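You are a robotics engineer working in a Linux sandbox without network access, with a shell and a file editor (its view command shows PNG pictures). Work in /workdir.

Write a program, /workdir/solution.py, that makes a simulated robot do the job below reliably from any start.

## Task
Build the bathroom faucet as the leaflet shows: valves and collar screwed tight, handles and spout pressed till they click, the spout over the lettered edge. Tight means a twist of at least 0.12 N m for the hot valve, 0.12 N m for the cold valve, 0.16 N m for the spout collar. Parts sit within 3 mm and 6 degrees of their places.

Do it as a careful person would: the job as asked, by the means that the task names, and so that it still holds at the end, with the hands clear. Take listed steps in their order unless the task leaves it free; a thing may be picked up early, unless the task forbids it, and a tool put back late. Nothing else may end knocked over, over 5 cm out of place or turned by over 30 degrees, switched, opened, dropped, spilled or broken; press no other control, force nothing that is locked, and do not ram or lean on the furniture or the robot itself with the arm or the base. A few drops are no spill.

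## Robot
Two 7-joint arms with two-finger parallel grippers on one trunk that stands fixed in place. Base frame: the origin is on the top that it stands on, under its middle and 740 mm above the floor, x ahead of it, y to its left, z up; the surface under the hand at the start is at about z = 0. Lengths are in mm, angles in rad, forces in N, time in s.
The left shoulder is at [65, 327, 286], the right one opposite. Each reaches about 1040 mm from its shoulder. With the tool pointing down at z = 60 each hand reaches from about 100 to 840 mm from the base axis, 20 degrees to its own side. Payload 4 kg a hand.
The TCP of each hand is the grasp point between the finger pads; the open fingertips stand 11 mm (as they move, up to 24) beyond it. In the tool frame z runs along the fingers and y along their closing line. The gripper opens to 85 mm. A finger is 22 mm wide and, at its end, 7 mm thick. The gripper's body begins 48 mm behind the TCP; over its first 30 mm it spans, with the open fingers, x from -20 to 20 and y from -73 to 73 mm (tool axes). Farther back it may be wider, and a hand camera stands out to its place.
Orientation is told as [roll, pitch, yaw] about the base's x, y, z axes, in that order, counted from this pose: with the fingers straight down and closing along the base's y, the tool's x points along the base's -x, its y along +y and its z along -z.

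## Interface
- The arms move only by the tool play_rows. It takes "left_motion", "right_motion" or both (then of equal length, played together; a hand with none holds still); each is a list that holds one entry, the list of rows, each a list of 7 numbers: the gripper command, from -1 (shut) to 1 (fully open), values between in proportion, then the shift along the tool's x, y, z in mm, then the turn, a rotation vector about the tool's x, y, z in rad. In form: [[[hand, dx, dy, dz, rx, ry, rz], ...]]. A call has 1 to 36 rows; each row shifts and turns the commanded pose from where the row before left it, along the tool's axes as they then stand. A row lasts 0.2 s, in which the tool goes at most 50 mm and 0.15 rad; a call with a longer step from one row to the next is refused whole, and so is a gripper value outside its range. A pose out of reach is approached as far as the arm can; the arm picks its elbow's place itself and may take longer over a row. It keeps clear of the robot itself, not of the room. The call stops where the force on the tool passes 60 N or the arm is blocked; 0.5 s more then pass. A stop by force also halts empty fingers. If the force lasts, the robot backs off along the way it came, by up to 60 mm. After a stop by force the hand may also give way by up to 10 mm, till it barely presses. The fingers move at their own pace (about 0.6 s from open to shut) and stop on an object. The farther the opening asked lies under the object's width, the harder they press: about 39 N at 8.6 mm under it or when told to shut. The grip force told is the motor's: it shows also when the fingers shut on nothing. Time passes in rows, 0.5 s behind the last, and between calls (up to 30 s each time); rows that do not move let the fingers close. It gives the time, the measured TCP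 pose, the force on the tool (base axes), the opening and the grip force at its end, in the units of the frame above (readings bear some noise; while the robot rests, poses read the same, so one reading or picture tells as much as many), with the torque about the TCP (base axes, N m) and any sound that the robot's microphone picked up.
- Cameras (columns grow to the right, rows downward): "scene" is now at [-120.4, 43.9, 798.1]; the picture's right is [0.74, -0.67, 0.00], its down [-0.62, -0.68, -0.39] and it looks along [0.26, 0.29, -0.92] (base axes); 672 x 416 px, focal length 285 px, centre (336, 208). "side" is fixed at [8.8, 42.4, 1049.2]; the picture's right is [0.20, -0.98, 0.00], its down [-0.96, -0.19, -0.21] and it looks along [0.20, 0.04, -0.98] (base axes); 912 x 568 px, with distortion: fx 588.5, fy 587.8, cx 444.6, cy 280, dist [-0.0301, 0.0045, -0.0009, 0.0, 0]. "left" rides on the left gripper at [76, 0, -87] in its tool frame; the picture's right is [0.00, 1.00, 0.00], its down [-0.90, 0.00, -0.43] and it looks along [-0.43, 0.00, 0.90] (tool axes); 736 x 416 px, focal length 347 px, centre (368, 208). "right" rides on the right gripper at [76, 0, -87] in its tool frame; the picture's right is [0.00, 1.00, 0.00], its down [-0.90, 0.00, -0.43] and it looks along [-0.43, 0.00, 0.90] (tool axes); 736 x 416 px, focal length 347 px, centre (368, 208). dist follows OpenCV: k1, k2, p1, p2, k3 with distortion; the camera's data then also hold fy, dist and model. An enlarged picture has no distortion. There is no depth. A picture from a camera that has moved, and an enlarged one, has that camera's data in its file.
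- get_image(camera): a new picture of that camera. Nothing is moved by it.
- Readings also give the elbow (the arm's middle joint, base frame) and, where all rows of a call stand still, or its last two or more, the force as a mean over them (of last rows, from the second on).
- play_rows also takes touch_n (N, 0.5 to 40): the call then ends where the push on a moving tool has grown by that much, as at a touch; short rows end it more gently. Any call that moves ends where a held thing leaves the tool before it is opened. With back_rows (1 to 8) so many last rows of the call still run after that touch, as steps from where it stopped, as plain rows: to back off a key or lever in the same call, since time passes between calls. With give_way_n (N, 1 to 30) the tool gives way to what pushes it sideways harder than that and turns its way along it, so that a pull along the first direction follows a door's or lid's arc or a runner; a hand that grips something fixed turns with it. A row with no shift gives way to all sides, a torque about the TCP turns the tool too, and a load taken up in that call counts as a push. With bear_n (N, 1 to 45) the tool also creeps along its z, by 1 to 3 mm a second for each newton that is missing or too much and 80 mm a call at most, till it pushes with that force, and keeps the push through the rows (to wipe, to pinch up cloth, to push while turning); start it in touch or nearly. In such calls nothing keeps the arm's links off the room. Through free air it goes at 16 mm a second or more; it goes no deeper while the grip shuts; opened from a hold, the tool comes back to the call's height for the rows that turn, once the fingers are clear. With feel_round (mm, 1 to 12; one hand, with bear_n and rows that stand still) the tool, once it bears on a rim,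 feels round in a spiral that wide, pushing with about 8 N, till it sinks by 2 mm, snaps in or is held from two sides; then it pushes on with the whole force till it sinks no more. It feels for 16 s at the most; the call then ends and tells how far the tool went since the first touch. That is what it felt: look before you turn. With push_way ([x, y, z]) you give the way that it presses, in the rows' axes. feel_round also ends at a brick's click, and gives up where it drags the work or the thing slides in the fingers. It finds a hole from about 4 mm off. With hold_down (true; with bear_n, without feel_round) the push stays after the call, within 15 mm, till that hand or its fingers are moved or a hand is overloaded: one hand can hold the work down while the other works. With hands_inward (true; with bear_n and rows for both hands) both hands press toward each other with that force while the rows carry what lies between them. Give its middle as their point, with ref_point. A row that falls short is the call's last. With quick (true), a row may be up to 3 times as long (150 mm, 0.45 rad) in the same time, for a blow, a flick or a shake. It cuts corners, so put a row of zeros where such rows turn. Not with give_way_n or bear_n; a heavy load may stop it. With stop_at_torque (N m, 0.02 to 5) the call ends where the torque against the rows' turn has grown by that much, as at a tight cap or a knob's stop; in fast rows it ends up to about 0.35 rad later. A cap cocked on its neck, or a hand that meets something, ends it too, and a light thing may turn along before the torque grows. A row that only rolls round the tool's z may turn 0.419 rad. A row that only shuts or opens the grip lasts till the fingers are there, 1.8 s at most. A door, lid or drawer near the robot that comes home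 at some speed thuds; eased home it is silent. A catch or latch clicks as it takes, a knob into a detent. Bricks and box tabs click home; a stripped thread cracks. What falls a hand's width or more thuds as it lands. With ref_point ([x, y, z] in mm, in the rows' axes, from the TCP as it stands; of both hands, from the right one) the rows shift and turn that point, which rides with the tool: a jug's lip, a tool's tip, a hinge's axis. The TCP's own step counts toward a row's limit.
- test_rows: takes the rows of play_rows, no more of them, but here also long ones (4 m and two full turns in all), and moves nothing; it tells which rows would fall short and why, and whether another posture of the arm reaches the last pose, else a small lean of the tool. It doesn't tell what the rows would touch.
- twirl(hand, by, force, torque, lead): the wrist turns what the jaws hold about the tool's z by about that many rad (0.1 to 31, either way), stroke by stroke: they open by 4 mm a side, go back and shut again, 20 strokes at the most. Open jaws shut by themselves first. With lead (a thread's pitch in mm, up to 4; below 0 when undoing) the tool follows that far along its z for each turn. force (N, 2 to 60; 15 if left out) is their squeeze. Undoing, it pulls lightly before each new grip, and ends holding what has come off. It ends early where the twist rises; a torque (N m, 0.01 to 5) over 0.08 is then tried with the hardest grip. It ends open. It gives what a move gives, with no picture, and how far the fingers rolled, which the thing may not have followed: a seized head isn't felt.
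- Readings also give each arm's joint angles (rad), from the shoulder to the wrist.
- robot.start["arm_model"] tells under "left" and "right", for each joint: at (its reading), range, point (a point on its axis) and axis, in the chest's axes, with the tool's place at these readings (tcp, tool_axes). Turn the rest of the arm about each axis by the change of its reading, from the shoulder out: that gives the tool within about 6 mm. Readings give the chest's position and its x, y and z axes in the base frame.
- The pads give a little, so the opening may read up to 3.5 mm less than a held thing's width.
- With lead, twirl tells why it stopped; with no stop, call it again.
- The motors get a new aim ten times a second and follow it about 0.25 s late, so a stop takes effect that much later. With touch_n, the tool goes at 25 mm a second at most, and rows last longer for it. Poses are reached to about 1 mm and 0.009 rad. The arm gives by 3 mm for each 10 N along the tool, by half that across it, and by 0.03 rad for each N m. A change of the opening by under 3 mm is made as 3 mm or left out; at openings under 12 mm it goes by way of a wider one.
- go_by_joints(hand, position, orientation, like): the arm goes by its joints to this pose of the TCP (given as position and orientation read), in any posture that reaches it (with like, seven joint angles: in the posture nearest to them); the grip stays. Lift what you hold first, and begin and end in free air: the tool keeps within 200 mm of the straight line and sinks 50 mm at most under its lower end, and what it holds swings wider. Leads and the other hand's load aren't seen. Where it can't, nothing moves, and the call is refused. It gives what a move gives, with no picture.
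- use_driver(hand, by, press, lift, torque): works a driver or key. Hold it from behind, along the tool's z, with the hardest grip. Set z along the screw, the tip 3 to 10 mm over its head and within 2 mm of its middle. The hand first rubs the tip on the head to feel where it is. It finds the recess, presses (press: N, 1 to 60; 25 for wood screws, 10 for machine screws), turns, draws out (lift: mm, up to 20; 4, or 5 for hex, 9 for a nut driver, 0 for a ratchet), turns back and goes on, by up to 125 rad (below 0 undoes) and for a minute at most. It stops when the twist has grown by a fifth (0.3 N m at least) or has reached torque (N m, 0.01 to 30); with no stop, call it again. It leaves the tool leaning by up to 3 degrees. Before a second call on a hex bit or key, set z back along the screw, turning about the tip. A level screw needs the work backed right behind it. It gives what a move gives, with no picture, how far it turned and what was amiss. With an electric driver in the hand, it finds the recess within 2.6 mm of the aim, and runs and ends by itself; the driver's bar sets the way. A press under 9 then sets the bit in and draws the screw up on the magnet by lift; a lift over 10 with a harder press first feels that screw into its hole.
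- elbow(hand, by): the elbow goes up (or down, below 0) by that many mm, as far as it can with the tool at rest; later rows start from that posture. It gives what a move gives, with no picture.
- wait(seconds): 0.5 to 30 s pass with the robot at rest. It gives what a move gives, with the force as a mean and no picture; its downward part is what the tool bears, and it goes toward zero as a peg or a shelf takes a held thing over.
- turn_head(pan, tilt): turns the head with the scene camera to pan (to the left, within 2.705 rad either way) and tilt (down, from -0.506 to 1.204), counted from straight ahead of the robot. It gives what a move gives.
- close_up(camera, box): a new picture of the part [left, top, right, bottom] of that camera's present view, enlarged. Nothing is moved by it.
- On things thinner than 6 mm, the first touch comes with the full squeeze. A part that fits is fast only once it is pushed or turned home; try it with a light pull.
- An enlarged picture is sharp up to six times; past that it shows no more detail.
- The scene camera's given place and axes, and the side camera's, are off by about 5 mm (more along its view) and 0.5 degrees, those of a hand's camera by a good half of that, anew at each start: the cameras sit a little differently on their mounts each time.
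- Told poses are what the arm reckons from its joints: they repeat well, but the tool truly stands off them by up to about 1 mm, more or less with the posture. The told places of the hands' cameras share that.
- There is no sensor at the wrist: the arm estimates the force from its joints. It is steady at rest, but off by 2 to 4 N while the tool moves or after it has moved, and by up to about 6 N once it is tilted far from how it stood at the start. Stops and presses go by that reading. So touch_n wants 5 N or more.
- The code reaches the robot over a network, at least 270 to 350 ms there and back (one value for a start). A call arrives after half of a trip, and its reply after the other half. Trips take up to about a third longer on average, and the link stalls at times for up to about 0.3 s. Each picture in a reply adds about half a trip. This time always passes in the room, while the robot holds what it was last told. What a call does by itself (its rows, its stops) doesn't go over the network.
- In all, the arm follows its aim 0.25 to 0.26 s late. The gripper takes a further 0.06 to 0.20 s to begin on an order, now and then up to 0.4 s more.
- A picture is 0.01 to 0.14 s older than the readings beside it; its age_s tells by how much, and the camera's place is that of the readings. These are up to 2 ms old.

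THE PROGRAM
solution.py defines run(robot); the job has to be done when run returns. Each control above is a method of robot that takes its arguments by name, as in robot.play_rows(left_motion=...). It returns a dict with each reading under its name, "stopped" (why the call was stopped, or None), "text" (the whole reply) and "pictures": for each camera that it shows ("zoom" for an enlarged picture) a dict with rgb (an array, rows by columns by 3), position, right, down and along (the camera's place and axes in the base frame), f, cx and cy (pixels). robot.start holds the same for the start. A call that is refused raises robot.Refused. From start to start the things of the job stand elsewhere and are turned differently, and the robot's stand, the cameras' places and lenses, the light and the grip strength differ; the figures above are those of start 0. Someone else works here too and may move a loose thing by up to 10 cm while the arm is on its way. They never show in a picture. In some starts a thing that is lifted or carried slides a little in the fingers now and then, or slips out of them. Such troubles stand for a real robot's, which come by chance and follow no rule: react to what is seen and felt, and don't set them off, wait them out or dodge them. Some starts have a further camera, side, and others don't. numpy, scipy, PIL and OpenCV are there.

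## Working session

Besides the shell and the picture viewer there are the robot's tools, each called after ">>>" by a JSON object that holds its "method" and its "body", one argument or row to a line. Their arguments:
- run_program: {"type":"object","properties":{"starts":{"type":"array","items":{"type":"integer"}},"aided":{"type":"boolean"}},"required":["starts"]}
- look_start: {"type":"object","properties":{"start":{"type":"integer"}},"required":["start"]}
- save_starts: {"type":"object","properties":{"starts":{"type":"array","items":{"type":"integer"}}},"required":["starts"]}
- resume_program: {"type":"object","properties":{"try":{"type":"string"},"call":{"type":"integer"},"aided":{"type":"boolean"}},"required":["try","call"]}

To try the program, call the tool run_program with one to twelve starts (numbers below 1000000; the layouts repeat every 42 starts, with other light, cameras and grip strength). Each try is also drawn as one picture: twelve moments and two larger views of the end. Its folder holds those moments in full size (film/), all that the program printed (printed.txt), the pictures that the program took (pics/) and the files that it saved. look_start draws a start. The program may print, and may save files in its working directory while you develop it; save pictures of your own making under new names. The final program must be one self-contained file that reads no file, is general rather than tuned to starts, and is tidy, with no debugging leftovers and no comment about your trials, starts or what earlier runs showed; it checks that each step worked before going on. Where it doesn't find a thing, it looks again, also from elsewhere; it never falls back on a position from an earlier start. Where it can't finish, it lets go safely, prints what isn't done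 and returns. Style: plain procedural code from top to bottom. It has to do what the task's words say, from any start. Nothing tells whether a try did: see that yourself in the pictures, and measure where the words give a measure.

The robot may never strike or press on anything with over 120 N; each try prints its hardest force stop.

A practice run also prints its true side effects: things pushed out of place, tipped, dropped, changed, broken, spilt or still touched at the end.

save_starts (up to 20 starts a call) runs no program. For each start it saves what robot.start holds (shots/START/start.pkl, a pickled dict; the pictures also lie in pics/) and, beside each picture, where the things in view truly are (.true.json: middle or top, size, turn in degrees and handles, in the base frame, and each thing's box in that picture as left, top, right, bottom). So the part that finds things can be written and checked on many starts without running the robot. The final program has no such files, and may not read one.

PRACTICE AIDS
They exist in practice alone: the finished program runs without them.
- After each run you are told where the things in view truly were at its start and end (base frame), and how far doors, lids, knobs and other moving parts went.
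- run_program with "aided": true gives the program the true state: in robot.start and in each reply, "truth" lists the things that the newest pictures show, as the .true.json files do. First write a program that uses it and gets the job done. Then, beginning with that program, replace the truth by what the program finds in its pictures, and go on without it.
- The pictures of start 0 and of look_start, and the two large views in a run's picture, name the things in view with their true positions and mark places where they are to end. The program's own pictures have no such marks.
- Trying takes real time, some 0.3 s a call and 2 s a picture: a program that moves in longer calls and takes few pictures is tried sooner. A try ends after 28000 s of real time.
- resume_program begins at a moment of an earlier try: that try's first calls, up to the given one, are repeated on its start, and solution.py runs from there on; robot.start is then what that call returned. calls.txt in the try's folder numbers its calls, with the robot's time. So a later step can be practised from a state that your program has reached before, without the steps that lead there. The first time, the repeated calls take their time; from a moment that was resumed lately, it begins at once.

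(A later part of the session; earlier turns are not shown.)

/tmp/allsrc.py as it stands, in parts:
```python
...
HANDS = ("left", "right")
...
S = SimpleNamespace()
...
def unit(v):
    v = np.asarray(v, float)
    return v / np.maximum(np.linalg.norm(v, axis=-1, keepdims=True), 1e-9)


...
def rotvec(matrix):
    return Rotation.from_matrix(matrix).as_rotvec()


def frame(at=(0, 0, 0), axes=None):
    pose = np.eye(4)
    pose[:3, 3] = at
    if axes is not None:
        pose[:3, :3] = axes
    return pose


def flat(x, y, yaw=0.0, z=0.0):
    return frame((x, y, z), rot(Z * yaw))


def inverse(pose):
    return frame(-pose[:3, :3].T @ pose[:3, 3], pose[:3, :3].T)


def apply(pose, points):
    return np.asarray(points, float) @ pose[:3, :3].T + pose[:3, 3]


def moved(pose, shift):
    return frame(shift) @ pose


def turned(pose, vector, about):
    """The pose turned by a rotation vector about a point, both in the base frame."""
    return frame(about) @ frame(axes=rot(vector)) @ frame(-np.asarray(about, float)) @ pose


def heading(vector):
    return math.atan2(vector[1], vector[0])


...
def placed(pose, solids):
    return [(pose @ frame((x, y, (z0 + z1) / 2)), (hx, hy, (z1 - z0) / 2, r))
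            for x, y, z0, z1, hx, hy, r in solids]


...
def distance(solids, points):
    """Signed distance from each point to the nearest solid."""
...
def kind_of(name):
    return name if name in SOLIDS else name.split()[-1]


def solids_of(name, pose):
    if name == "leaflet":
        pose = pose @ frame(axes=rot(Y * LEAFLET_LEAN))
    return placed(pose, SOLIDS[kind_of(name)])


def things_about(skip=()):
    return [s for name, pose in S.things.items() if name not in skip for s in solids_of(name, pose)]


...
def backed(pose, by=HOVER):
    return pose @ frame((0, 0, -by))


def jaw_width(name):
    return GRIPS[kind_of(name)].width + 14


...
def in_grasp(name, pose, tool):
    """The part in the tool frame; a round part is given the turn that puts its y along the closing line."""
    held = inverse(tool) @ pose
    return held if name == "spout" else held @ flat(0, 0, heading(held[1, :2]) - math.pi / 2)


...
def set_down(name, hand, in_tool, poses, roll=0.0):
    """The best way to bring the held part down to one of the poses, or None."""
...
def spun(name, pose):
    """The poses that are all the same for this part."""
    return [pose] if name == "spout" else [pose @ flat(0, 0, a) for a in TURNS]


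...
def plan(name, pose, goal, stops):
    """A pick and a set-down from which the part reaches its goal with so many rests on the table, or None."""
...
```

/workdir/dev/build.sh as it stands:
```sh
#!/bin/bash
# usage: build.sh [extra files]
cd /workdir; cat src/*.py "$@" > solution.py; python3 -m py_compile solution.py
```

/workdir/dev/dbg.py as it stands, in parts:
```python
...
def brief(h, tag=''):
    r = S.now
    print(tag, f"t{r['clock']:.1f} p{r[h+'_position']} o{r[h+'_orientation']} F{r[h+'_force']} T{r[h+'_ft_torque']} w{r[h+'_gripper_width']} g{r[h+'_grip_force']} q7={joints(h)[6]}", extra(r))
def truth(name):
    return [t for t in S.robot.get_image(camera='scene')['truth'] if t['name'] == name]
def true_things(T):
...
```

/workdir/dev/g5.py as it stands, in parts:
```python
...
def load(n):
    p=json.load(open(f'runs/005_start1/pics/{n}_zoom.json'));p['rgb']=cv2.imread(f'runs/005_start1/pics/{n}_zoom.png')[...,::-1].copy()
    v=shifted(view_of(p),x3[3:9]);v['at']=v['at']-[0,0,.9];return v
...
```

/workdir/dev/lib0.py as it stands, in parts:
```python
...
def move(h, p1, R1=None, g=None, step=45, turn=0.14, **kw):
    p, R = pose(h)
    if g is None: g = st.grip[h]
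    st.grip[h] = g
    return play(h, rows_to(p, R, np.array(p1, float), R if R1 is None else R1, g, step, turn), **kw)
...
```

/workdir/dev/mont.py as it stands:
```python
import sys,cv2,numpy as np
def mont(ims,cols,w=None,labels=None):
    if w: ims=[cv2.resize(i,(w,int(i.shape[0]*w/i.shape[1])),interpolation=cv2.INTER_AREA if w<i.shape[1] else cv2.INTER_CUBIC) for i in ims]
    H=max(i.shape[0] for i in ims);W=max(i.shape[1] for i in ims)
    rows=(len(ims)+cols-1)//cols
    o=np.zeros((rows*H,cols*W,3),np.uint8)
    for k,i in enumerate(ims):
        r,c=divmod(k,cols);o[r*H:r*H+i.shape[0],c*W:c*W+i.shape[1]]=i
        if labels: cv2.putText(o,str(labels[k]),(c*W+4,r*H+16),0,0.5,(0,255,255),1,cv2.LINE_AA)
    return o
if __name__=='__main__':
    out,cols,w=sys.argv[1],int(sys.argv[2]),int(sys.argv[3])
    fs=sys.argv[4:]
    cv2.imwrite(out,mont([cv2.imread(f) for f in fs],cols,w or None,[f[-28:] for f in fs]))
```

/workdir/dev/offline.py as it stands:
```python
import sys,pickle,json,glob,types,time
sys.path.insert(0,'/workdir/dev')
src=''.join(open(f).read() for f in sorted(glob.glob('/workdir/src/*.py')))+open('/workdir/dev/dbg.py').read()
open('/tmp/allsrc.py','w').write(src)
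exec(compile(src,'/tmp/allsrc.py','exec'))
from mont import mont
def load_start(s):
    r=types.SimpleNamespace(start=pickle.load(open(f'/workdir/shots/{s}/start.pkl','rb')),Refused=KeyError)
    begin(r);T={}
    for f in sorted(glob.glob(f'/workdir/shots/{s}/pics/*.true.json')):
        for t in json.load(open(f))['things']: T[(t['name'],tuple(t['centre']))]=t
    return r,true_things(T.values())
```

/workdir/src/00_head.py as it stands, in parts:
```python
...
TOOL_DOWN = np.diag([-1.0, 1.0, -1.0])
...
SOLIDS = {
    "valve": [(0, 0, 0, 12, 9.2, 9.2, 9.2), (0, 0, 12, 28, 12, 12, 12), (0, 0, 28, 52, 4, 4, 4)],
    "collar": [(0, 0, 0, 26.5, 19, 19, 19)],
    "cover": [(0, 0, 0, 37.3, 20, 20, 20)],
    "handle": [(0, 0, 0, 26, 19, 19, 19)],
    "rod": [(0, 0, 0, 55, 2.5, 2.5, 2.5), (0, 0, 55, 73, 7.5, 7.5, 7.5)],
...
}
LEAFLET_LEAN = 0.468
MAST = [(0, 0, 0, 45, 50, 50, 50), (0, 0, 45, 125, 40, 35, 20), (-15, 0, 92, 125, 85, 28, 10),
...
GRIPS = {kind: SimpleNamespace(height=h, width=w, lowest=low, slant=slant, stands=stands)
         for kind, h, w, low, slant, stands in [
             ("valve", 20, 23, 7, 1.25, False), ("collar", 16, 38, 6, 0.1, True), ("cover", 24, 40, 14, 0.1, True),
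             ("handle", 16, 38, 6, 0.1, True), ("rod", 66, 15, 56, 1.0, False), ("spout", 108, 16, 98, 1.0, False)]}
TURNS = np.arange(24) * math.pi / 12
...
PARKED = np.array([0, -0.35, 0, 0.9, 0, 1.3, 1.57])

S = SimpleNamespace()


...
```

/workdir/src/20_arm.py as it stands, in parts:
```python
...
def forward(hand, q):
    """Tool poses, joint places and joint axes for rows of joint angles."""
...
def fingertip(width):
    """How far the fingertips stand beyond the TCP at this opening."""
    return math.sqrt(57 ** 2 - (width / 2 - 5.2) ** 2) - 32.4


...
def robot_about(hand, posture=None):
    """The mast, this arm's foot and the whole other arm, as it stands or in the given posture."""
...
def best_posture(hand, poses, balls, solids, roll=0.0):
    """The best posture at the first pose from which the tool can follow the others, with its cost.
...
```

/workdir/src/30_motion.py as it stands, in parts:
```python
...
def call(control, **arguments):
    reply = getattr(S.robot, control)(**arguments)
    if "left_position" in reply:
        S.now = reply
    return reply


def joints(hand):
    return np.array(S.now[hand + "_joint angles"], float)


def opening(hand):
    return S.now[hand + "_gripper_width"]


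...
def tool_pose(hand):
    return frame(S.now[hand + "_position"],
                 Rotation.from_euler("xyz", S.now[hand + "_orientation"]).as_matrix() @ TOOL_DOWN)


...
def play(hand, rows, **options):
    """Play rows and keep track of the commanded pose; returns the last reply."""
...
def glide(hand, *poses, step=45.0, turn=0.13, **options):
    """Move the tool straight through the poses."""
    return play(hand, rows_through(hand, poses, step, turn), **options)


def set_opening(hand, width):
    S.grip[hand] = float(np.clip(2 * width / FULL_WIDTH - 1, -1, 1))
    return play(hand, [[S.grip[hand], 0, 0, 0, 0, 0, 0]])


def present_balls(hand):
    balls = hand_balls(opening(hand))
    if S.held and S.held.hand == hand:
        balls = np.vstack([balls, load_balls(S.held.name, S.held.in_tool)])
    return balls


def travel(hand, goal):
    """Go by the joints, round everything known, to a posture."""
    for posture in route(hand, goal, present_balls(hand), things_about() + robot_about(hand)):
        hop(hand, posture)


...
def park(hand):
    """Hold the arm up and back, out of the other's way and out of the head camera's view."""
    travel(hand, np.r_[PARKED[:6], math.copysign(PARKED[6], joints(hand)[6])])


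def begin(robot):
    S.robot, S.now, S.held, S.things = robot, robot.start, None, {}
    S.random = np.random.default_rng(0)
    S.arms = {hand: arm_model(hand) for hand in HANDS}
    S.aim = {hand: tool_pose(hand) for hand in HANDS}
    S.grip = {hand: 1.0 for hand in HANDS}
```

```bash
cd /workdir && cat dev/g3.py dev/g8.py; python3 dev/g8.py 2>&1 | tail -20; cat runs/007_start1/solution.py | tail -32
```

```text
import pickle,sys
sys.path.insert(0,'dev')
from vis0 import *
from mont import mont
np.set_printoptions(precision=2,suppress=True,linewidth=170)
D=pickle.load(open('dev/geo1.pkl','rb'))
M0=Rot.from_euler('xyz',[-.4445,0,np.pi/2]).as_matrix()
G=dict(zl=18.5,lx0=-56,lx1=-36,ly0=50,ly1=100,py=75,pz=49,pr1=10.2,pr2=14.8,mz=57,mr1=8.5,mr2=11.5,tx=38,tz=67,tr1=4.5,tr2=5.5,sx=53,sy=118,sz=19.5,sr=4)
K=list(G)
def plate(g,only=None):
    cs=[]
    for s in(1,-1):
        c=[(g['lx0'],s*g['ly0'],g['zl']),(g['lx1'],s*g['ly0'],g['zl']),(g['lx1'],s*g['ly1'],g['zl']),(g['lx0'],s*g['ly1'],g['zl'])]
        cs+=[line(c[i],c[(i+1)%4],(8,20)[i%2]) for i in range(4)]
        cs+=[ring(np.array([0,s*g['py'],g['pz']]),g[k],32) for k in('pr1','pr2')]
    cs+=[ring(np.array([0,0,g['mz']]),g[k],32) for k in('mr1','mr2')]
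    cs+=[ring(np.array([g['tx'],0,g['tz']]),g[k],16) for k in('tr1','tr2')]
    return join(cs)
ids=[i for i,d in enumerate(D) if d['tag']!='spout' and d['h']=='left']
for mode in('cam','tool'):
    V={i:view_of(D[i]['pic']) for i in ids}
    if mode=='tool':
        for i in ids:
            p,R=D[i]['pose'];V[i].update(at=p+R@[76.5,0,-87],axes=R@M0)
    def curves(x):
        P,T=plate(dict(zip(K,x[9:])));R=rot([0,0,x[2]])
        P=P@R.T+[x[0],x[1],0];T=T@R.T
        return [(shifted(V[i],x[3:9]),P,T) for i in ids]
    x0=np.r_[301.6,80+(mode=='tool')*.7,0,-.2,-.7,.2,.004,.002,-.004,list(G.values())]
    x,info=fit(curves,x0,np.r_[5,5,.05,3,3,3,.01,.01,.01,np.ones(len(K))*1.],(1.5,1,1,.7,.5,.5,.5))
    print(mode,x[:3],x[3:6],x[6:9]*1000,{k:round(float(a),2) for k,a in zip(K,x[9:])},info['good'],info['rms'])
    if mode=='cam':
        pickle.dump((x,K),open('dev/g3.pkl','wb'))
        cs=curves(x)
        cv2.imwrite('view/a.png',mont([draw(*cs[i][:2]) for i in (0,2,7,26,29,38)],2))
        # per-pose free
        P,T=cs[0][1:]
        for i0 in range(0,40,4):
            def c2(y): return [(dict(cs[i][0],at=cs[i][0]['at']+y[:3],axes=rot(y[3:])@cs[i][0]['axes']),P,T) for i in range(i0,i0+4)]
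            y,inf=fit(c2,np.zeros(6),[2,2,2,.01,.01,.01],(.7,.5,.4,.4))
            p,R=D[i0]['pose'];v=V[i0]
            print(i0,y[:3],y[3:]*1000,'| tool-cam',p+R@[76.5,0,-87]-v['at'],Rot.from_matrix(R@M0@v['axes'].T).as_rotvec()*1000,round(inf['good'],2),round(inf['rms'],3))
import pickle,sys
sys.path.insert(0,'dev')
from vis0 import *
from mont import mont
np.set_printoptions(precision=2,suppress=True,linewidth=170)
D=pickle.load(open('dev/geo1.pkl','rb'))
cs=[]
for s in(1,-1):
    c=[(-56,s*50,18.2),(-36,s*50,18.2),(-36,s*100,18.2),(-56,s*100,18.2)]
    cs+=[line(c[i],c[(i+1)%4],(8,20)[i%2]) for i in range(4)]
    cs+=[ring(np.array([0,s*75,z]),r,24) for z,r in((52,10.45),(52,15),(51,9.45),(51,16))]
P0,T0=join(cs)
V={i:view_of(D[i]['pic']) for i in range(40,52)}
def curves(x):
    R=rot([0,0,x[2]]);return [(shifted(V[i],x[3:9]),P0@R.T+[x[0],x[1],0],T0@R.T) for i in range(40,45)]
x,inf=fit(curves,[302,80,0,0,0,0,0,0,0],[3,3,.02,3,3,3,.01,.01,.01],(4,4,3,2,1.5,1,.7,.5,.5));print(x[:6],x[6:]*1000,x[2],inf['good'])
V=[shifted(V[i],x[3:9]) for i in range(45,52)]
def tube(v,C,T,r):
    n=unit(np.cross(T,C-v['at']));return np.vstack([C+r*n,C-r*n]),np.vstack([T,T])
def block(x):
    R=rot([0,0,x[2]]);c=np.array([(45,70,34),(-45,70,34),(-45,-70,34),(45,-70,34)])@R.T+[x[0],x[1],0]
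    P,T=join([line(c[i],c[(i+1)%4],20) for i in range(4)]);return [(v,P,T) for v in V]
b,inf=fit(block,[433,-136,math.radians(20)],[3,3,.05]);print('block',b,inf['good']);B=rot([0,0,b[2]]);Bt=np.array([b[0],b[1],0])
def tri(obs):
    A=0;bb=0
    for i,(u,w) in obs.items():
        v=V[i-45];d=unit(v['axes']@np.r_[(np.array([u,w])-v['c'])/v['f'],1]);M=np.eye(3)-np.outer(d,d);A=A+M;bb=bb+M@v['at']
    return (np.linalg.solve(A,bb)-Bt)@B
print('knob',tri({45:(421,280),48:(278,227),49:(278,171),50:(305,149)}),'flange',tri({45:(371,119),46:(396,113),49:(403,231),50:(374,220)}),'aer',tri({45:(208,216),46:(222,226),48:(456,160),49:(520,174),50:(535,248)}))
G=dict(x=1,y=35,z=5.5,rx=0,ry=-.03,rz=math.pi,r=8,R=35,h=105,fr=12,fz=33.5,fr2=10.5,fz2=35,ar=10,az=99,az0=84)
def spout(v,x):
    g=dict(zip(G,x));R=B@rot([g['rx'],g['ry'],0])@rot([0,0,g['rz']]);t=B@x[:3]+Bt
    L=dict(v,at=(v['at']-t)@R)
    X=np.array([1.,0,0]);Y=np.array([0,1.,0])
    c=[tube(L,*line((0,0,40),(0,0,g['h']),16),g['r']),tube(L,*ring(np.array([g['R'],0,g['h']]),g['R'],24,Y,0,math.pi,-X),g['r']),tube(L,*line((2*g['R'],0,g['az0']),(2*g['R'],0,g['az']),5),g['ar'])]
    c+=[ring(np.array([0,0,g['fz']]),g['fr'],24),ring(np.array([0,0,g['fz2']]),g['fr2'],24),ring(np.array([2*g['R'],0,g['az']]),g['ar'],20),ring(np.array([2*g['R'],0,g['az0']]),g['ar'],20)]
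    P,T=join(c);return v,P@R.T+t,T@R.T
sg=np.array([3,3,.01,.03,.03,.05]+[2]*10)
x,inf=fit(lambda x:[spout(v,x) for v in V],list(G.values()),sg,(3,2,2,1.5,1,1,.7,.5,.5));print({k:round(float(a),3) for k,a in zip(G,x)},inf['good'])
def rod(v,y):
    c=B@[y[0],y[1],0]+Bt
    return (v,*join([ring(c+[0,0,77],y[2],20),ring(c+[0,0,y[3]],y[4],20),ring(c+[0,0,y[5]],y[4],20),tube(v,*line(c+[0,0,y[5]],c+[0,0,y[3]],5),y[4]),tube(v,*line(c+[0,0,36],c+[0,0,y[5]],8),y[6])]))
y,inf=fit(lambda y:[rod(v,y) for v in V],[0,-40,5.5,75,7.5,59,2.5],[2]*7,(2,2,1.5,1,1,.7,.5));print('rod',y,inf['good'])
cv2.imwrite('view/a.png',mont([draw(V[i],np.vstack([spout(V[i],x)[1],rod(V[i],y)[1]]),2)[:800,300:1300] for i in(1,5)],2))
[300.89  80.02  -0.    -2.14   1.4    5.77] [-0.36  2.51 -6.01] -0.002370868945567907 0.7703488372093024
block [ 431.56 -136.39    0.34] 0.7214285714285714
knob [  0.25 -39.75  75.58] flange [-0.02 35.25 40.56] aer [-71.89  35.18 106.51]
{'x': 0.909, 'y': 35.029, 'z': 5.5, 'rx': 0.0, 'ry': -0.035, 'rz': 3.14, 'r': 7.882, 'R': 34.953, 'h': 103.651, 'fr': 11.967, 'fz': 35.752, 'fr2': 11.968, 'fz2': 35.769, 'ar': 9.492, 'az': 105.66, 'az0': 89.018} 0.5128410914927769
rod [  0.27 -40.01   5.44  74.81   7.41  60.75   2.62] 0.5116279069767442
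    move(h,[330,100,200],down(0))
    p0,R=pose(h)
    def step(d,n=1,tag=''):
        play(h,[[1,*d]]+[[1,0,0,0,0,0,0]]*(n-1)); p,R=pose(h); print(tag,(p-p0).round(1),st.last[h+'_orientation'],st.last[h+'_force'])
    for i in range(3): step([0,0,0,0,0,0],tag='zero')
    for i in range(6): step([0.3,0,0,0,0,0],tag='x+.3')
    for i in range(6): step([-0.3,0,0,0,0,0],tag='x-.3')
    for i in range(4): step([0,0.5,0,0,0,0],tag='y+.5')
    for i in range(4): step([0,-0.5,0,0,0,0],tag='y-.5')
    for i in range(3): step([0,0,10,0,0,0],tag='z+10')
    for i in range(3): step([0,0,-10,0,0,0],tag='z-10')
    for i in range(3): step([0,0,0,0,0.004,0],tag='ry')
    for i in range(3): step([0,0,0,0,-0.004,0],tag='-ry')
    C=np.array([285,95,40.])
    for yaw,pitch,dist in [(0,0,260),(0,-0.3,230),(0.7,0,260),(1.57,0,300),(2.3,0,280),(2.9,0,240),(1.57,-0.4,300),(0.5,0.3,260),(-0.7,0,260),(0,0,170)]:
        R=down(yaw,pitch)
        move(h,look_pose(C,R,dist)+R@np.array([-15,0,0]),R)
        print(brief(h))
        snap(h,C+R@np.array([10,0,0]),dist*0.33,'plate')
        for dy in (-60,0,60): snap(h,[285,95+dy,55],dist*0.12,'port')
    move(h,[340,420,250],down(0))
    h='right'
    for yaw,pitch,dist in [(0,0,260),(0.7,0,260),(1.57,0,300),(-0.7,0,260),(-1.57,0,260)]:
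        R=down(yaw,pitch)
        move(h,look_pose(C,R,dist)+R@np.array([-15,0,0]),R)
        snap(h,C+R@np.array([10,0,0]),dist*0.33,'plate')
    C=np.array([420,-136,70.])
    for yaw,pitch,dist in [(-1.57,0,340),(-1.2,-0.5,340),(0,0,340),(0.35,-0.4,340),(1.0,0,340),(1.9,-0.5,340),(1.9,-0.8,340)]:
        R=down(yaw,pitch)
        move(h,look_pose(C,R,dist)+R@np.array([-15,0,0]),R)
        snap(h,C,100,'spout')
    pickle.dump(D,open('geo.pkl','wb'))
```

```bash
cd /workdir && python3 - <<'E'
exec(open('/workdir/dev/offline.py').read())
D=pickle.load(open('dev/geo1.pkl','rb'))
r,S.things=load_start(1)
for h in HANDS:
    A=[];b=[];RR=[]
    for d in D:
        if d['h']!=h: continue
        p,R=d['pose'];c=d['pic']
        A.append(np.c_[R,np.eye(3)]);b.append(np.array(c['position'])-p)
        RR.append(rotvec((R@Rotation.from_euler('xyz',[-.4445,0,np.pi/2]).as_matrix()).T@np.stack([c['right'],c['down'],c['along']],1)))
    x=np.linalg.lstsq(np.vstack(A),np.concatenate(b),rcond=None)[0];print(h,x,np.std(np.vstack(A)@x-np.concatenate(b)),np.mean(RR,0)*1000,np.std(RR,0)*1000)
for s in range(8):
    r,_=load_start(s)
    for h in HANDS:
        c=r.start['pictures'][h];T=tool_pose(h);am=r.start['arm_model'][h]
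        F=forward(h,joints(h))[0][0]
        print(s,h,apply(inverse(T),c['position']),apply(inverse(F),c['position']),c['f'],c['cx'],c['cy'],c['position'])
print(r.start['pictures']['left'].keys())
D2=pickle.load(open('dev/geo2.pkl','rb'));print(len(D2),[ (d['tag'],d['h']) for d in D2])
E
```

```text
left [ 76.19   0.09 -86.56   0.03  -1.02   0.14] 0.3068054937864139 [-0.08  0.08  1.32] [1.95 1.91 1.68]
right [ 76.39  -0.04 -85.83  -1.46  -0.1    1.2 ] 0.2693435605611425 [-0.02 -0.08  0.44] [2.44 1.78 1.35]
0 left [ 76.93  -0.38 -86.75] [ 76.73  -0.57 -86.99] 346.6 368.0 208.0 [340.  348.1 387.3]
0 right [ 76.6   0.7 -86.8] [ 76.9    0.92 -86.44] 346.6 368.0 208.0 [376.5 -76.2 415.4]
1 left [ 76.57  -0.8  -86.95] [ 76.33  -0.48 -86.97] 346.6 368.0 208.0 [264.6 158.1 447.3]
1 right [ 77.63  -0.46 -86.76] [ 77.9   -0.67 -86.68] 346.6 368.0 208.0 [ 332.3 -208.8  450.5]
2 left [ 75.83   0.18 -86.75] [ 76.4   -0.15 -86.7 ] 346.6 368.0 208.0 [354.3 164.8 391.8]
2 right [ 75.6   -1.15 -87.1 ] [ 75.32  -1.56 -87.41] 346.6 368.0 208.0 [ 354.7 -164.4  375.4]
3 left [ 77.13   0.29 -86.75] [ 77.67   0.14 -86.35] 346.6 368.0 208.0 [327.7 218.1 404.7]
3 right [ 76.03   1.1  -87.25] [ 75.87   1.29 -87.21] 346.6 368.0 208.0 [ 355.1 -158.4  405.7]
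4 left [ 77.15   0.13 -86.69] [ 77.43  -0.3  -86.66] 346.6 368.0 208.0 [351.8 163.9 368.5]
4 right [ 76.2    1.25 -87.4 ] [ 76.56   1.54 -87.16] 346.6 368.0 208.0 [ 342.3 -188.3  438.2]
5 left [ 75.77  -0.4  -86.65] [ 75.71  -0.33 -86.62] 346.6 368.0 208.0 [323.9 368.6 451.5]
5 right [ 76.43  -1.18 -87.55] [ 76.56  -1.31 -87.39] 346.6 368.0 208.0 [296.2 -48.8 414.3]
6 left [ 75.5  -0.2 -86.7] [ 75.36  -0.43 -86.13] 346.6 368.0 208.0 [435.  186.3 354.2]
6 right [ 76.2  -0.9 -87.2] [ 75.59  -1.14 -86.56] 346.6 368.0 208.0 [ 422.3 -217.   367.3]
7 left [ 76.3   -0.73 -86.5 ] [ 76.99  -0.66 -86.42] 346.6 368.0 208.0 [325.2 223.  396.9]
7 right [ 77.47  -0.15 -87.15] [ 77.17   0.38 -87.09] 346.6 368.0 208.0 [ 284.1 -103.2  433.3]
dict_keys(['position', 'right', 'down', 'along', 'f', 'cx', 'cy', 'age_s', 'rgb'])
22 [('grip', 'left'), ('own', 'right'), ('grip', 'left'), ('own', 'right'), ('grip', 'left'), ('own', 'right'), ('grip', 'left'), ('own', 'right'), ('grip', 'left'), ('own', 'right'), ('grip', 'left'), ('own', 'right'), ('grip', 'left'), ('own', 'right'), ('grip', 'left'), ('own', 'right'), ('grip', 'left'), ('own', 'right'), ('grip', 'left'), ('own', 'right'), ('mast', 'left'), ('mast', 'left')]
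```

```bash
cd /workdir && cat > src/40_sight.py <<'E'


# ---------------------------------------------------------------- pictures and outlines

def view_of(picture, hand=None):
    """A picture with its camera's pose; a hand camera also tells where its tool is."""
    axes = Rotation.from_matrix(np.c_[picture["right"], picture["down"], picture["along"]]).as_matrix()
    view = SimpleNamespace(pose=frame(picture["position"], axes), f=picture["f"], rgb=picture["rgb"],
                           middle=np.array([picture["cx"], picture["cy"]]) - 0.5,
                           soft=cv2.GaussianBlur(picture["rgb"].astype(np.float32), (0, 0), 0.9))
    if hand:
        view.tool = view.pose @ inverse(MOUNT)
        view.pose = view.tool @ S.mount[hand]
    return view


def project(view, points):
    seen = (points - view.pose[:3, 3]) @ view.pose[:3, :3]
    return view.middle + view.f * seen[..., :2] / np.maximum(seen[..., 2:], 1.0)


def rays(view, pixels):
    seen = (np.asarray(pixels, float) - view.middle) / view.f
    return unit(np.concatenate([seen, np.ones_like(seen[..., :1])], -1) @ view.pose[:3, :3].T)


def in_picture(view, pixels, margin=3):
    return ((pixels > margin) & (pixels < np.array(view.rgb.shape[1::-1]) - 1 - margin)).all(-1)


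def snap(hand, point, radius):
    """An enlarged picture from the hand's camera that shows a ball about a point."""
    lens = S.robot.start["pictures"][hand]
    size = np.array(lens["rgb"].shape[1::-1], float)
    seen = apply(inverse(tool_pose(hand) @ S.mount[hand]), point)
    depth = max(seen[2], 40)
    half = size / 2 * np.clip(2 * radius * lens["f"] / depth / size[1], 1 / 6, 1)
    middle = np.clip((lens["cx"], lens["cy"]) + lens["f"] * seen[:2] / depth, half, size - half)
    reply = call("close_up", camera=hand, box=np.r_[middle - half, middle + half].tolist())
    view = view_of(reply["pictures"]["zoom"], hand)
    S.bias[hand] = view.tool[:3, 3] - S.now[hand + "_position"]
    S.aim[hand] = view.tool
    return view


def ring(middle, radius, axes=(X, Y), span=2 * math.pi, step=2.2):
    count = max(12, int(radius * span / step))
    a = span * (np.arange(count)[:, None] + 0.5) / count
    return (middle + radius * (np.cos(a) * axes[0] + np.sin(a) * axes[1]), np.cos(a) * axes[1] - np.sin(a) * axes[0])


def line(a, b, step=2.2):
    a, b = np.array(a, float), np.array(b, float)
    count = max(2, int(np.linalg.norm(b - a) / step))
    return a + (b - a) * (np.arange(count)[:, None] + 0.5) / count, np.tile(unit(b - a), (count, 1))


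def oblong(x0, x1, y0, y1, z, step=4.0):
    corners = [(x0, y0, z), (x1, y0, z), (x1, y1, z), (x0, y1, z)]
    return [line(corners[k - 1], corners[k], step) for k in range(4)]


def tube(curve, radius, eye):
    """The two edges of a round bar along a curve, as they show from the eye."""
    points, along = curve
    across = unit(np.cross(along, eye - points))
    toward = np.cross(across, along)
    share = np.minimum(radius / ((eye - points) * toward).sum(1, keepdims=True), 0.9)
    return [(points + radius * (share * toward + s * np.sqrt(1 - share ** 2) * across), along) for s in (1, -1)]


def outline(kind, eye):
    """Points and tangents along a thing's edges in its own frame, as seen from the eye."""
    curves = [ring((x, y, z), r) for x, y, z, r in RIMS.get(kind, ())]
    for x, y, z0, z1, r in WALLS.get(kind, ()):
        curves += tube(line((x, y, z0), (x, y, z1)), r, eye)
    if kind == "plate":
        curves += oblong(-56, -36, 50, 100, 18.2) + oblong(-56, -36, -100, -50, 18.2)
    if kind == "spout":
        curves += tube(ring((35, 0, 103.7), 35, (X, Z), math.pi, 3), 7.9, eye)
    if kind.endswith("block"):
        _, _, _, top, hx, hy, _ = SOLIDS[kind][0]
        curves += oblong(-hx, hx, -hy, hy, top)
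    return np.vstack([c[0] for c in curves]), np.vstack([c[1] for c in curves])


def unhidden(points, eye, solids):
    """Which points the eye sees past the solids."""
    steps = np.array([1.2, 2.5, 4.5, 7, 10, 14, 19, 25, 32, 40, 50, 62, 76, 92])[:, None, None]
    return distance(solids, points + steps * unit(eye - points)).min(0) > -0.45


def finger_solids(tool, width):
    tip = fingertip(width)
    return placed(tool, [(0, s * (width / 2 + dy), tip - z0, tip - z1, hx, hy, 0) for s in (1, -1)
                         for dy, z0, z1, hx, hy in ((3.7, 40, 0, 12, 4.2), (14, 75, 36, 19, 15))])


def find_edges(view, points, tangents, reach):
    """For each model point: the nearest edge across its curve, the normal there, a weight, and pixels per mm."""
    pixels = project(view, points)
    along = unit(project(view, points + 0.2 * tangents) - pixels)
    normal = along[:, ::-1] * (1, -1)
    scale = view.f / np.maximum((points - view.pose[:3, 3]) @ view.pose[:3, 2], 1)
    most = int(np.clip(reach * np.median(scale), 3, 80)) + 1
    steps = np.arange(-most - 1, most + 2)
    profile = 0
    for aside in (-1.5, 0, 1.5):
        at = (pixels[:, None] + steps[:, None] * normal[:, None] + aside * along[:, None]).astype(np.float32)
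        profile = profile + cv2.remap(view.soft, at, None, cv2.INTER_LINEAR, borderMode=cv2.BORDER_REPLICATE) / 3
    slope = np.linalg.norm(profile[:, 2:] - profile[:, :-2], axis=2) / 2
    peaks = (slope[:, 1:-1] >= slope[:, 2:]) & (slope[:, 1:-1] >= slope[:, :-2])
    merit = peaks * np.sqrt(slope[:, 1:-1]) * np.exp(-0.5 * (steps[2:-2] / (0.7 * most)) ** 2)
    best, each = merit.argmax(1) + 1, np.arange(len(points))
    a, b, c = slope[each, best - 1], slope[each, best], slope[each, best + 1]
    offset = np.clip(steps[1:-1][best] + 0.5 * (a - c) / np.minimum(a - 2 * b + c, -1e-6), -most, most)
    weight = in_picture(view, pixels) * (merit.max(1) > 0) * np.clip((b - 1.5) / 5, 0, 1)
    return pixels + normal * offset[:, None], normal, weight, scale


def nudge(x):
    return frame(x[:3], rot(x[3:6]))


def fit(name, views, pose, spread, reaches=(3, 2, 1.2, 0.8, 0.5), screens=(), mount_spread=None):
    """Lay a thing's outline on the edges in the views.

    The pose may change by about `spread` (shift along and turn about the base axes); with mount_spread the
    camera may move on its mount too.  Gives the pose, the share of the outline that lies on edges, and the
    camera's move."""
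    kind = kind_of(name)
    spread = np.r_[spread, np.zeros(6) if mount_spread is None else mount_spread]
    free, x = np.flatnonzero(spread), np.zeros(12)
    pivot = apply(pose, (0, 0, GRIPS[kind].height if kind in GRIPS else 30))

    def state(x):
        return (moved(turned(pose, x[3:6], pivot), x[:3]),
                [SimpleNamespace(**{**vars(view), "pose": view.pose @ nudge(x[6:])}) for view in views])

    def misses(x):
        now, cameras = state(x)
        return np.concatenate([((project(camera, apply(now, points)) - at) * normal).sum(1) / scale
                               for camera, (points, at, normal, _, scale) in zip(cameras, matches)])

    for reach in reaches:
        now, cameras = state(x)
        matches = []
        for camera in cameras:
            eye = camera.pose[:3, 3]
            points, tangents = outline(kind, apply(inverse(now), eye))
            seen = unhidden(apply(now, points), eye, solids_of(name, now) + list(screens))
            seen &= in_picture(camera, project(camera, apply(now, points)))
            seen[0] |= not seen.any()
            points, tangents = points[seen], tangents[seen]
            matches.append((points, *find_edges(camera, apply(now, points), tangents @ now[:3, :3].T, reach)))
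        miss, sure = misses(x), np.concatenate([match[3] for match in matches])
        slopes = np.stack([(misses(x + 1e-3 * spread[k] * np.eye(12)[k]) - miss) * 1e3 for k in free], 1)
        step = np.zeros(len(free))
        for tight in (1, 0.6, 0.4, 0.3, 0.3):
            weight = sure / (1 + ((miss + slopes @ step) / (tight * reach)) ** 2) ** 2 / (0.4 * reach + 0.3) ** 2
            step = -np.linalg.solve(slopes.T @ (slopes * weight[:, None]) + np.eye(len(free)),
                                    slopes.T @ (weight * miss) + x[free] / spread[free])
        x[free] += step * spread[free]
    close = np.abs(miss + slopes @ step) < 0.3 + 0.25 / np.concatenate([match[4] for match in matches])
    S.trace = [(camera, apply(state(x)[0], match[0])) for camera, match in zip(state(x)[1], matches)]  # DEBUG
    return SimpleNamespace(pose=state(x)[0], match=(close * sure).sum() / max(len(sure), 30), mount=nudge(x[6:]))
E
python3 - <<'E'
p='/workdir/src/00_head.py';s=open(p).read()
s=s.replace('''LEAFLET_LEAN''','''# Edges that show in pictures: rims (x, y, z, radius) and round walls (x, y, z from, z to, radius).
RIMS = {
    "valve": [(0, 0, 0, 8.5), (0, 0, 52, 3.6), (0, 0, 28, 4)],
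    "collar": [(0, 0, 26.5, 10), (0, 0, 26.5, 18.1), (0, 0, 25, 8.5), (0, 0, 25.5, 19), (0, 0, 0.5, 19)],
    "cover": [(0, 0, 37.3, 5), (0, 0, 37.3, 18.5), (0, 0, 35.7, 20), (0, 0, 0.5, 20)],
    "handle": [(0, 0, 26, 10), (0, 0, 25.8, 16), (0, 0, 22.8, 19), (0, 0, 0.5, 19)],
    "rod": [(0, 0, 73, 5.45), (0, 0, 70.8, 7.45), (0, 0, 56.7, 7.45)],
    "spout": [(0, 0, 35.8, 12), (70, 0, 105.7, 9.5), (70, 0, 89, 9.5)],
    "plate": [(0, y, z, r) for y in (75, -75) for z, r in ((52, 10.45), (52, 15), (51, 9.45), (51, 16))]
    + [(0, 0, 60, 8.95), (0, 0, 60, 12.3), (0, 0, 59, 7.95), (0, 0, 59, 13.3), (38, 0, 68.1, 4.43), (38, 0, 68.1, 6.57)]
    + [(x, y, 19.7, 3.6) for x in (53, -53) for y in (118, -118)],
}
WALLS = {
    "valve": [(0, 0, 1, 12, 9.2), (0, 0, 13, 27, 12.3), (0, 0, 29, 51, 4)],
    "collar": [(0, 0, 1, 25, 19)],
    "cover": [(0, 0, 1, 35, 20)],
    "handle": [(0, 0, 1, 22, 19)],
    "rod": [(0, 0, 1, 56, 2.55), (0, 0, 57, 70.5, 7.45)],
    "spout": [(0, 0, 40, 103.7, 7.9), (70, 0, 89, 105, 9.5)],
}
LEAFLET_LEAN''',1)
s=s.replace('''S = SimpleNamespace()
''','''MOUNT = np.array([[0, -0.90283, -0.43001, 76.3], [1, 0, 0, 0], [0, -0.43001, 0.90283, -86.8], [0, 0, 0, 1]])

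S = SimpleNamespace()
''')
open(p,'w').write(s)
p='/workdir/src/30_motion.py';s=open(p).read()
s=s.replace('''frame(S.now[hand + "_position"],''','''frame(S.now[hand + "_position"] + S.bias[hand],''')
s=s.replace('''    S.aim = {hand''','''    S.bias = {hand: np.zeros(3) for hand in HANDS}
    S.mount = {hand: MOUNT for hand in HANDS}
    S.aim = {hand''')
open(p,'w').write(s)
from scipy.spatial.transform import Rotation
print(Rotation.from_euler('xyz',[-.4445,0,1.5707963]).as_matrix().round(5))
E
cat >> dev/dbg.py <<'E'
def draw_trace(k=1):
    out=[]
    for v,P in S.trace:
        im=cv2.resize(np.ascontiguousarray(v.rgb[...,::-1]),None,fx=k,fy=k,interpolation=cv2.INTER_CUBIC)
        for u in (project(v,P)+.5)*k-.5:
            if abs(u).max()<1e4: cv2.circle(im,(int(u[0]*16),int(u[1]*16)),14,(255,0,255),-1,cv2.LINE_AA,4)
        out.append(im)
    return out
LOG=[]
def keep(tag,view,**kw):
    LOG.append(dict(tag=tag,pose=view.pose,tool=getattr(view,'tool',None),f=view.f,middle=view.middle,rgb=view.rgb,things=dict(S.things),**kw))
def dump(): pickle.dump(LOG,open('log.pkl','wb'))
def show(tag):
    S.shown=getattr(S,'shown',0)+1
    for i,im in enumerate(draw_trace()): cv2.imwrite(f'fit{S.shown:03d}_{tag.replace(" ","_")}_{i}.jpg',im)
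def ps(P): return f"{P[:3,3]} z{P[:3,2]*1000} yaw{heading(P[:3,0]):.3f}"
E
cat > dev/exp_a.py <<'E'


def aim_camera(point, axes, far):
    tool = frame(axes=axes)
    return moved(tool, point - apply(tool @ MOUNT, (0, 0, far)))

def use(hand):
    other = HANDS[hand == "left"]
    if np.abs(joints(other) - PARKED)[:6].max() > 0.1:
        park(other)

def calibrate(hand):
    views = []
    point = apply(S.things['plate'], (-10, 0, 40))
    solids = things_about() + robot_about(hand)
    found = []
    for yaw in TURNS[::2]:
        best = None
        for tip in (0, .3, -.3, .5):
            tool = aim_camera(point, rot(Z * yaw) @ rot(Y * tip) @ TOOL_DOWN, 270)
            best = best_posture(hand, [tool], present_balls(hand), solids)
            if best: found.append((yaw, best[0])); break
    found.sort(key=lambda f: f[1][6])
    print('cal', len(found))
    for k in np.linspace(0, len(found) - 1, 4).round().astype(int):
        travel(hand, found[k][1])
        views.append(snap(hand, point, 95))
    best = None
    f = fit('plate', views, S.things['plate'], (4, 4, 0, 0, 0, .02), (5, 4, 3, 2, 1.2, .8, .5, .5), mount_spread=(3, 3, 5, .006, .006, .006))
    S.things['plate'] = f.pose; S.mount[hand] = S.mount[hand] @ f.mount
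    print('mount', hand, f.mount[:3, 3], rotvec(f.mount[:3, :3]) * 1000, f.match, ps(f.pose), S.now['clock']); show('cal')

def look_at(hand, name, radius=45, spread=(3,3,.7,0,0,0)):
    pose = S.things[name]
    v = snap(hand, apply(pose, (0, 0, GRIPS[kind_of(name)].height)), radius); keep('pick ' + name, v)
    f = fit(name, [v], pose, spread, screens=things_about([name]) + finger_solids(v.tool, opening(hand)))
    print('see', name, ps(f.pose), 'd', f.pose[:3, 3] - pose[:3, 3], round(f.match, 2)); show(name)
    return f.pose

def take(name, pick):
    hand = pick.hand
    use(hand)
    if hand not in S.done: calibrate(hand); S.done.add(hand)
    set_opening(hand, jaw_width(name))
    travel(hand, pick.posture)
    old = S.things[name]
    new = look_at(hand, name, spread=(3, 3, .7, 0, 0, .05 if name.endswith('valve') else 0))
    at = new @ inverse(old) @ pick.at
    glide(hand, backed(at, 25))
    r = glide(hand, at, touch_n=10)
    brief(hand, 'at')
    set_opening(hand, 0); brief(hand, 'grip')
    S.held = SimpleNamespace(hand=hand, name=name, in_tool=in_grasp(name, new, tool_pose(hand)))
    del S.things[name]
    glide(hand, moved(at, Z * 60)); brief(hand, 'lift')
    v = snap(hand, apply(S.aim[hand] @ S.held.in_tool, (0, 0, GRIPS[kind_of(name)].height)), 40); keep('held ' + name, v, in_tool=S.held.in_tool)
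    f = fit(name, [v], v.tool @ S.held.in_tool, (1, 1, 1, .03, .03, .03), screens=finger_solids(v.tool, opening(hand)))
    print('held', ps(S.held.in_tool), '->', ps(inverse(v.tool) @ f.pose), f.match); show('held')

def over(name, goal, above):
    hand = S.held.hand
    place = set_down(name, hand, S.held.in_tool, spun(name, goal))
    travel(hand, place.posture)
    glide(hand, moved(place.at, Z * above))
    v = snap(hand, goal[:3, 3], 75); keep('over ' + name, v)
    old = S.things['plate']
    f = fit('plate', [v], old, (2, 2, 1, 0, 0, .005), screens=finger_solids(v.tool, opening(hand)) + solids_of(name, v.tool @ S.held.in_tool) + things_about(['plate']))
    print('plate', ps(f.pose), f.match); show('plate')
    return f.pose @ inverse(old) @ place.at

def run(robot):
    begin(robot); S.done = set()
    T = {(t['name'], tuple(t['centre'])): t for t in robot.start['truth']}
    S.things = true_things(T.values())
    try:
        name = 'hot valve'
        goal = S.things['plate'] @ flat(0, 75, 0, 52)
        way = plan(name, S.things[name], goal, 0)
        hand = way.pick.hand
        take(name, way.pick)
        goal = S.things['plate'] @ flat(0, 75, 0, 52)
        at = over(name, goal, 15)
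        glide(hand, moved(at, Z * 3)); brief(hand, 'z+3')
        r = glide(hand, moved(at, Z * -14), touch_n=6); brief(hand, 'touch')
        print('valve', ps(inverse(S.things['plate']) @ tool_pose(hand) @ S.held.in_tool))
        down = (tool_pose(hand)[:3, :3].T @ -Z).tolist()
        r = play(hand, [[-1, 0, 0, 0, 0, 0, 0]] * 3, bear_n=10, feel_round=3, push_way=down); brief(hand, 'feel')
        print('valve', ps(inverse(S.things['plate']) @ tool_pose(hand) @ S.held.in_tool))
        keep('in', snap(hand, goal[:3, 3], 50))
        set_opening(hand, 36); brief(hand, 'open')
        keep('in', snap(hand, goal[:3, 3], 50))
        glide(hand, backed(S.aim[hand], 60))
        keep('in', snap(hand, goal[:3, 3], 50))
        print(truth(name))
    finally:
        dump()
E
dev/build.sh dev/dbg.py dev/exp_a.py
```

```text
[[ 0.      -0.90283 -0.43001]
 [ 1.       0.       0.     ]
 [ 0.      -0.43001  0.90283]]
```

>>> {"method": "run_program", "body": {
  "starts": [1],
  "aided": true
}}

```text
start 1: the program ran to its end; ended at 89 s after 32 calls; force stops 0; side effects: none; picture: runs/009_start1/film.png
truly, at the start (base frame, mm): valve cover middle [129.0, 128.0, 19.0], turned 120.0 degrees; valve cover middle [443.0, 292.0, 19.0], turned -29.0 degrees; plug rod middle [446.0, -174.0, 41.0], turned -70.0 degrees; hot valve middle [426.0, 358.0, 12.0], turned -94.0 degrees; hot faucet handle middle [386.0, 117.0, 13.0], turned -105.0 degrees; cold valve middle [150.0, 286.0, 12.0], turned -23.0 degrees; cold faucet handle middle [150.0, -107.0, 13.0], turned -143.0 degrees; spout collar middle [410.0, 211.0, 13.0], turned 176.0 degrees; faucet spout middle [387.0, -115.0, 80.0], turned -70.0 degrees; spout block middle [433.0, -136.0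, 17.0], turned -70.0 degrees; valve block middle [262.0, 315.0, 10.0], turned -90.0 degrees; leaflet middle [657.0, 17.0, 133.0], turned -89.0 degrees
truly, at the end (base frame, mm): valve cover middle [129.0, 128.0, 19.0], turned 120.0 degrees; valve cover middle [443.0, 292.0, 19.0], turned -29.0 degrees; plug rod middle [446.0, -174.0, 41.0], turned -70.0 degrees; hot valve middle [302.0, 155.0, 72.0], turned -137.0 degrees; hot faucet handle middle [386.0, 117.0, 13.0], turned -105.0 degrees; cold valve middle [150.0, 286.0, 12.0], turned -23.0 degrees; cold faucet handle middle [150.0, -107.0, 13.0], turned -143.0 degrees; spout collar middle [410.0, 211.0, 13.0], turned 176.0 degrees; faucet spout middle [387.0, -115.0, 80.0], turned -70.0 degrees; valve block middle [262.0, 315.0, 10.0], turned -90.0 degrees; spout block middle [433.0, -136.0, 17.0], turned -70.0 degrees; leaflet middle [657.0, 17.0, 133.0], turned -89.0 degrees
cal 12
mount right [-1.35  1.39  5.92] [-0.26 -0.47 -1.32] 0.74296945 [300.88  80.07   0.  ] z[   0.    0. 1000.] yaw-0.007 38.6
see hot valve [450.92 355.96  11.43] z[-997.35   72.79    0.  ] yaw1.498 d [-1.02 -0.23 -0.07] 0.81
at t51.0 p[422.0, 358.6, 28.3] o[0.0, -0.655, -0.072] F[1.2, 1.9, 0.6] T[-0.19, 0.02, -0.36] w36.4 g0.0 q7=1.525 
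grip t52.4 p[422.0, 358.3, 28.2] o[0.0, -0.653, -0.07] F[1.6, 1.8, 1.1] T[-0.2, 0.22, -0.31] w26.7 g48.5 q7=1.525 
lift t53.7 p[421.7, 358.3, 88.4] o[0.0, -0.651, -0.07] F[1.9, 0.9, -0.9] T[-0.04, 0.15, -0.22] w26.7 g48.7 q7=1.593 
held [-13.25   0.07  32.1 ] z[ 794.26    2.86 -607.57] yaw3.142 -> [-13.63   0.39  31.84] z[ 788.96    0.22 -614.46] yaw-3.142 0.78007925
plate [300.61  80.22   0.17] z[   0.    0. 1000.] yaw-0.006 0.63781947
z+3 t64.9 p[314.6, 143.2, 85.5] o[0.009, 0.92, -0.784] F[-1.8, -1.1, 2.0] T[-0.06, -0.63, -0.12] w26.7 g48.1 q7=2.454 
touch t66.5 p[313.7, 143.1, 76.0] o[0.004, 0.921, -0.789] F[-0.5, -0.8, 2.3] T[-0.11, -0.35, 0.02] w26.7 g48.7 q7=2.464 stopped in row 1 (right hand): the force on the tool changed by as much as was asked; the commanded pose now lies on the row's line, as far along as the tool got
valve [-1.15 75.38 45.53] z[  2.58  -1.96 999.99] yaw-0.785
feel t83.9 p[313.5, 142.8, 75.7] o[0.012, 0.928, -0.799] F[10.7, -5.1, 12.2] T[-0.09, -0.34, 0.12] w26.7 g48.6 q7=2.464 the right tool went since the first touch: [-0.3, -0.3, -0.3]
valve [-1.18 75.53 45.35] z[  4.   -10.37 999.94] yaw-0.802
open t86.2 p[313.5, 142.8, 75.5] o[0.01, 0.93, -0.801] F[0.0, 0.0, 2.2] T[0.02, -0.44, 0.22] w36.4 g0.0 q7=2.463 
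[{'name': 'hot valve', 'centre': [302.0, 155.0, 72.0], 'size': [27.0, 23.0, 52.0], 'yaw': -137.0, 'tilt': 0, 'foot_top_z': [46.0, 98.0]}]
```

```bash
cd /workdir && ls runs/009_start1 runs/009_start1/pics; R=runs/009_start1; python3 dev/mont.py view/a.png 3 640 $R/fit001_cal_0.jpg $R/fit002* $R/fit003* $R/fit004* $(ls $R/pics/*zoom.png | tail -3); cat $R/calls.txt | cut -c1-150
```

```text
runs/009_start1:
calls.txt
film
film.png
fit001_cal_0.jpg
fit001_cal_1.jpg
fit001_cal_2.jpg
fit001_cal_3.jpg
fit002_hot_valve_0.jpg
fit003_held_0.jpg
fit004_plate_0.jpg
log.pkl
pics
printed.txt
solution.py

runs/009_start1/pics:
000_left.json
000_left.png
000_right.json
000_right.png
000_scene.json
000_scene.png
000_side.json
000_side.png
004_zoom.json
004_zoom.png
007_zoom.json
007_zoom.png
010_zoom.json
010_zoom.png
014_zoom.json
014_zoom.png
019_zoom.json
019_zoom.png
025_zoom.json
025_zoom.png
030_zoom.json
030_zoom.png
036_zoom.json
036_zoom.png
038_zoom.json
038_zoom.png
040_zoom.json
040_zoom.png
041_scene.json
041_scene.png
1 4.1 s go_by_joints
2 18.2 s go_by_joints
3 18.6 s close_up
4 25.6 s go_by_joints
5 26.0 s close_up
6 31.6 s go_by_joints
7 32.0 s close_up
8 35.4 s go_by_joints
9 38.6 s go_by_joints
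10 39.0 s close_up
11 41.1 s play_rows
12 44.2 s go_by_joints
13 47.5 s go_by_joints
14 47.8 s close_up
15 49.1 s play_rows
16 51.0 s play_rows
17 52.4 s play_rows
18 53.7 s play_rows
19 54.0 s close_up
20 58.3 s go_by_joints
21 62.1 s go_by_joints
22 63.2 s play_rows
23 63.6 s close_up
24 64.9 s play_rows
25 66.5 s play_rows
26 83.9 s play_rows
27 84.3 s close_up
28 86.2 s play_rows
29 86.5 s close_up
30 87.9 s play_rows
31 88.3 s close_up
32 88.9 s get_image
```

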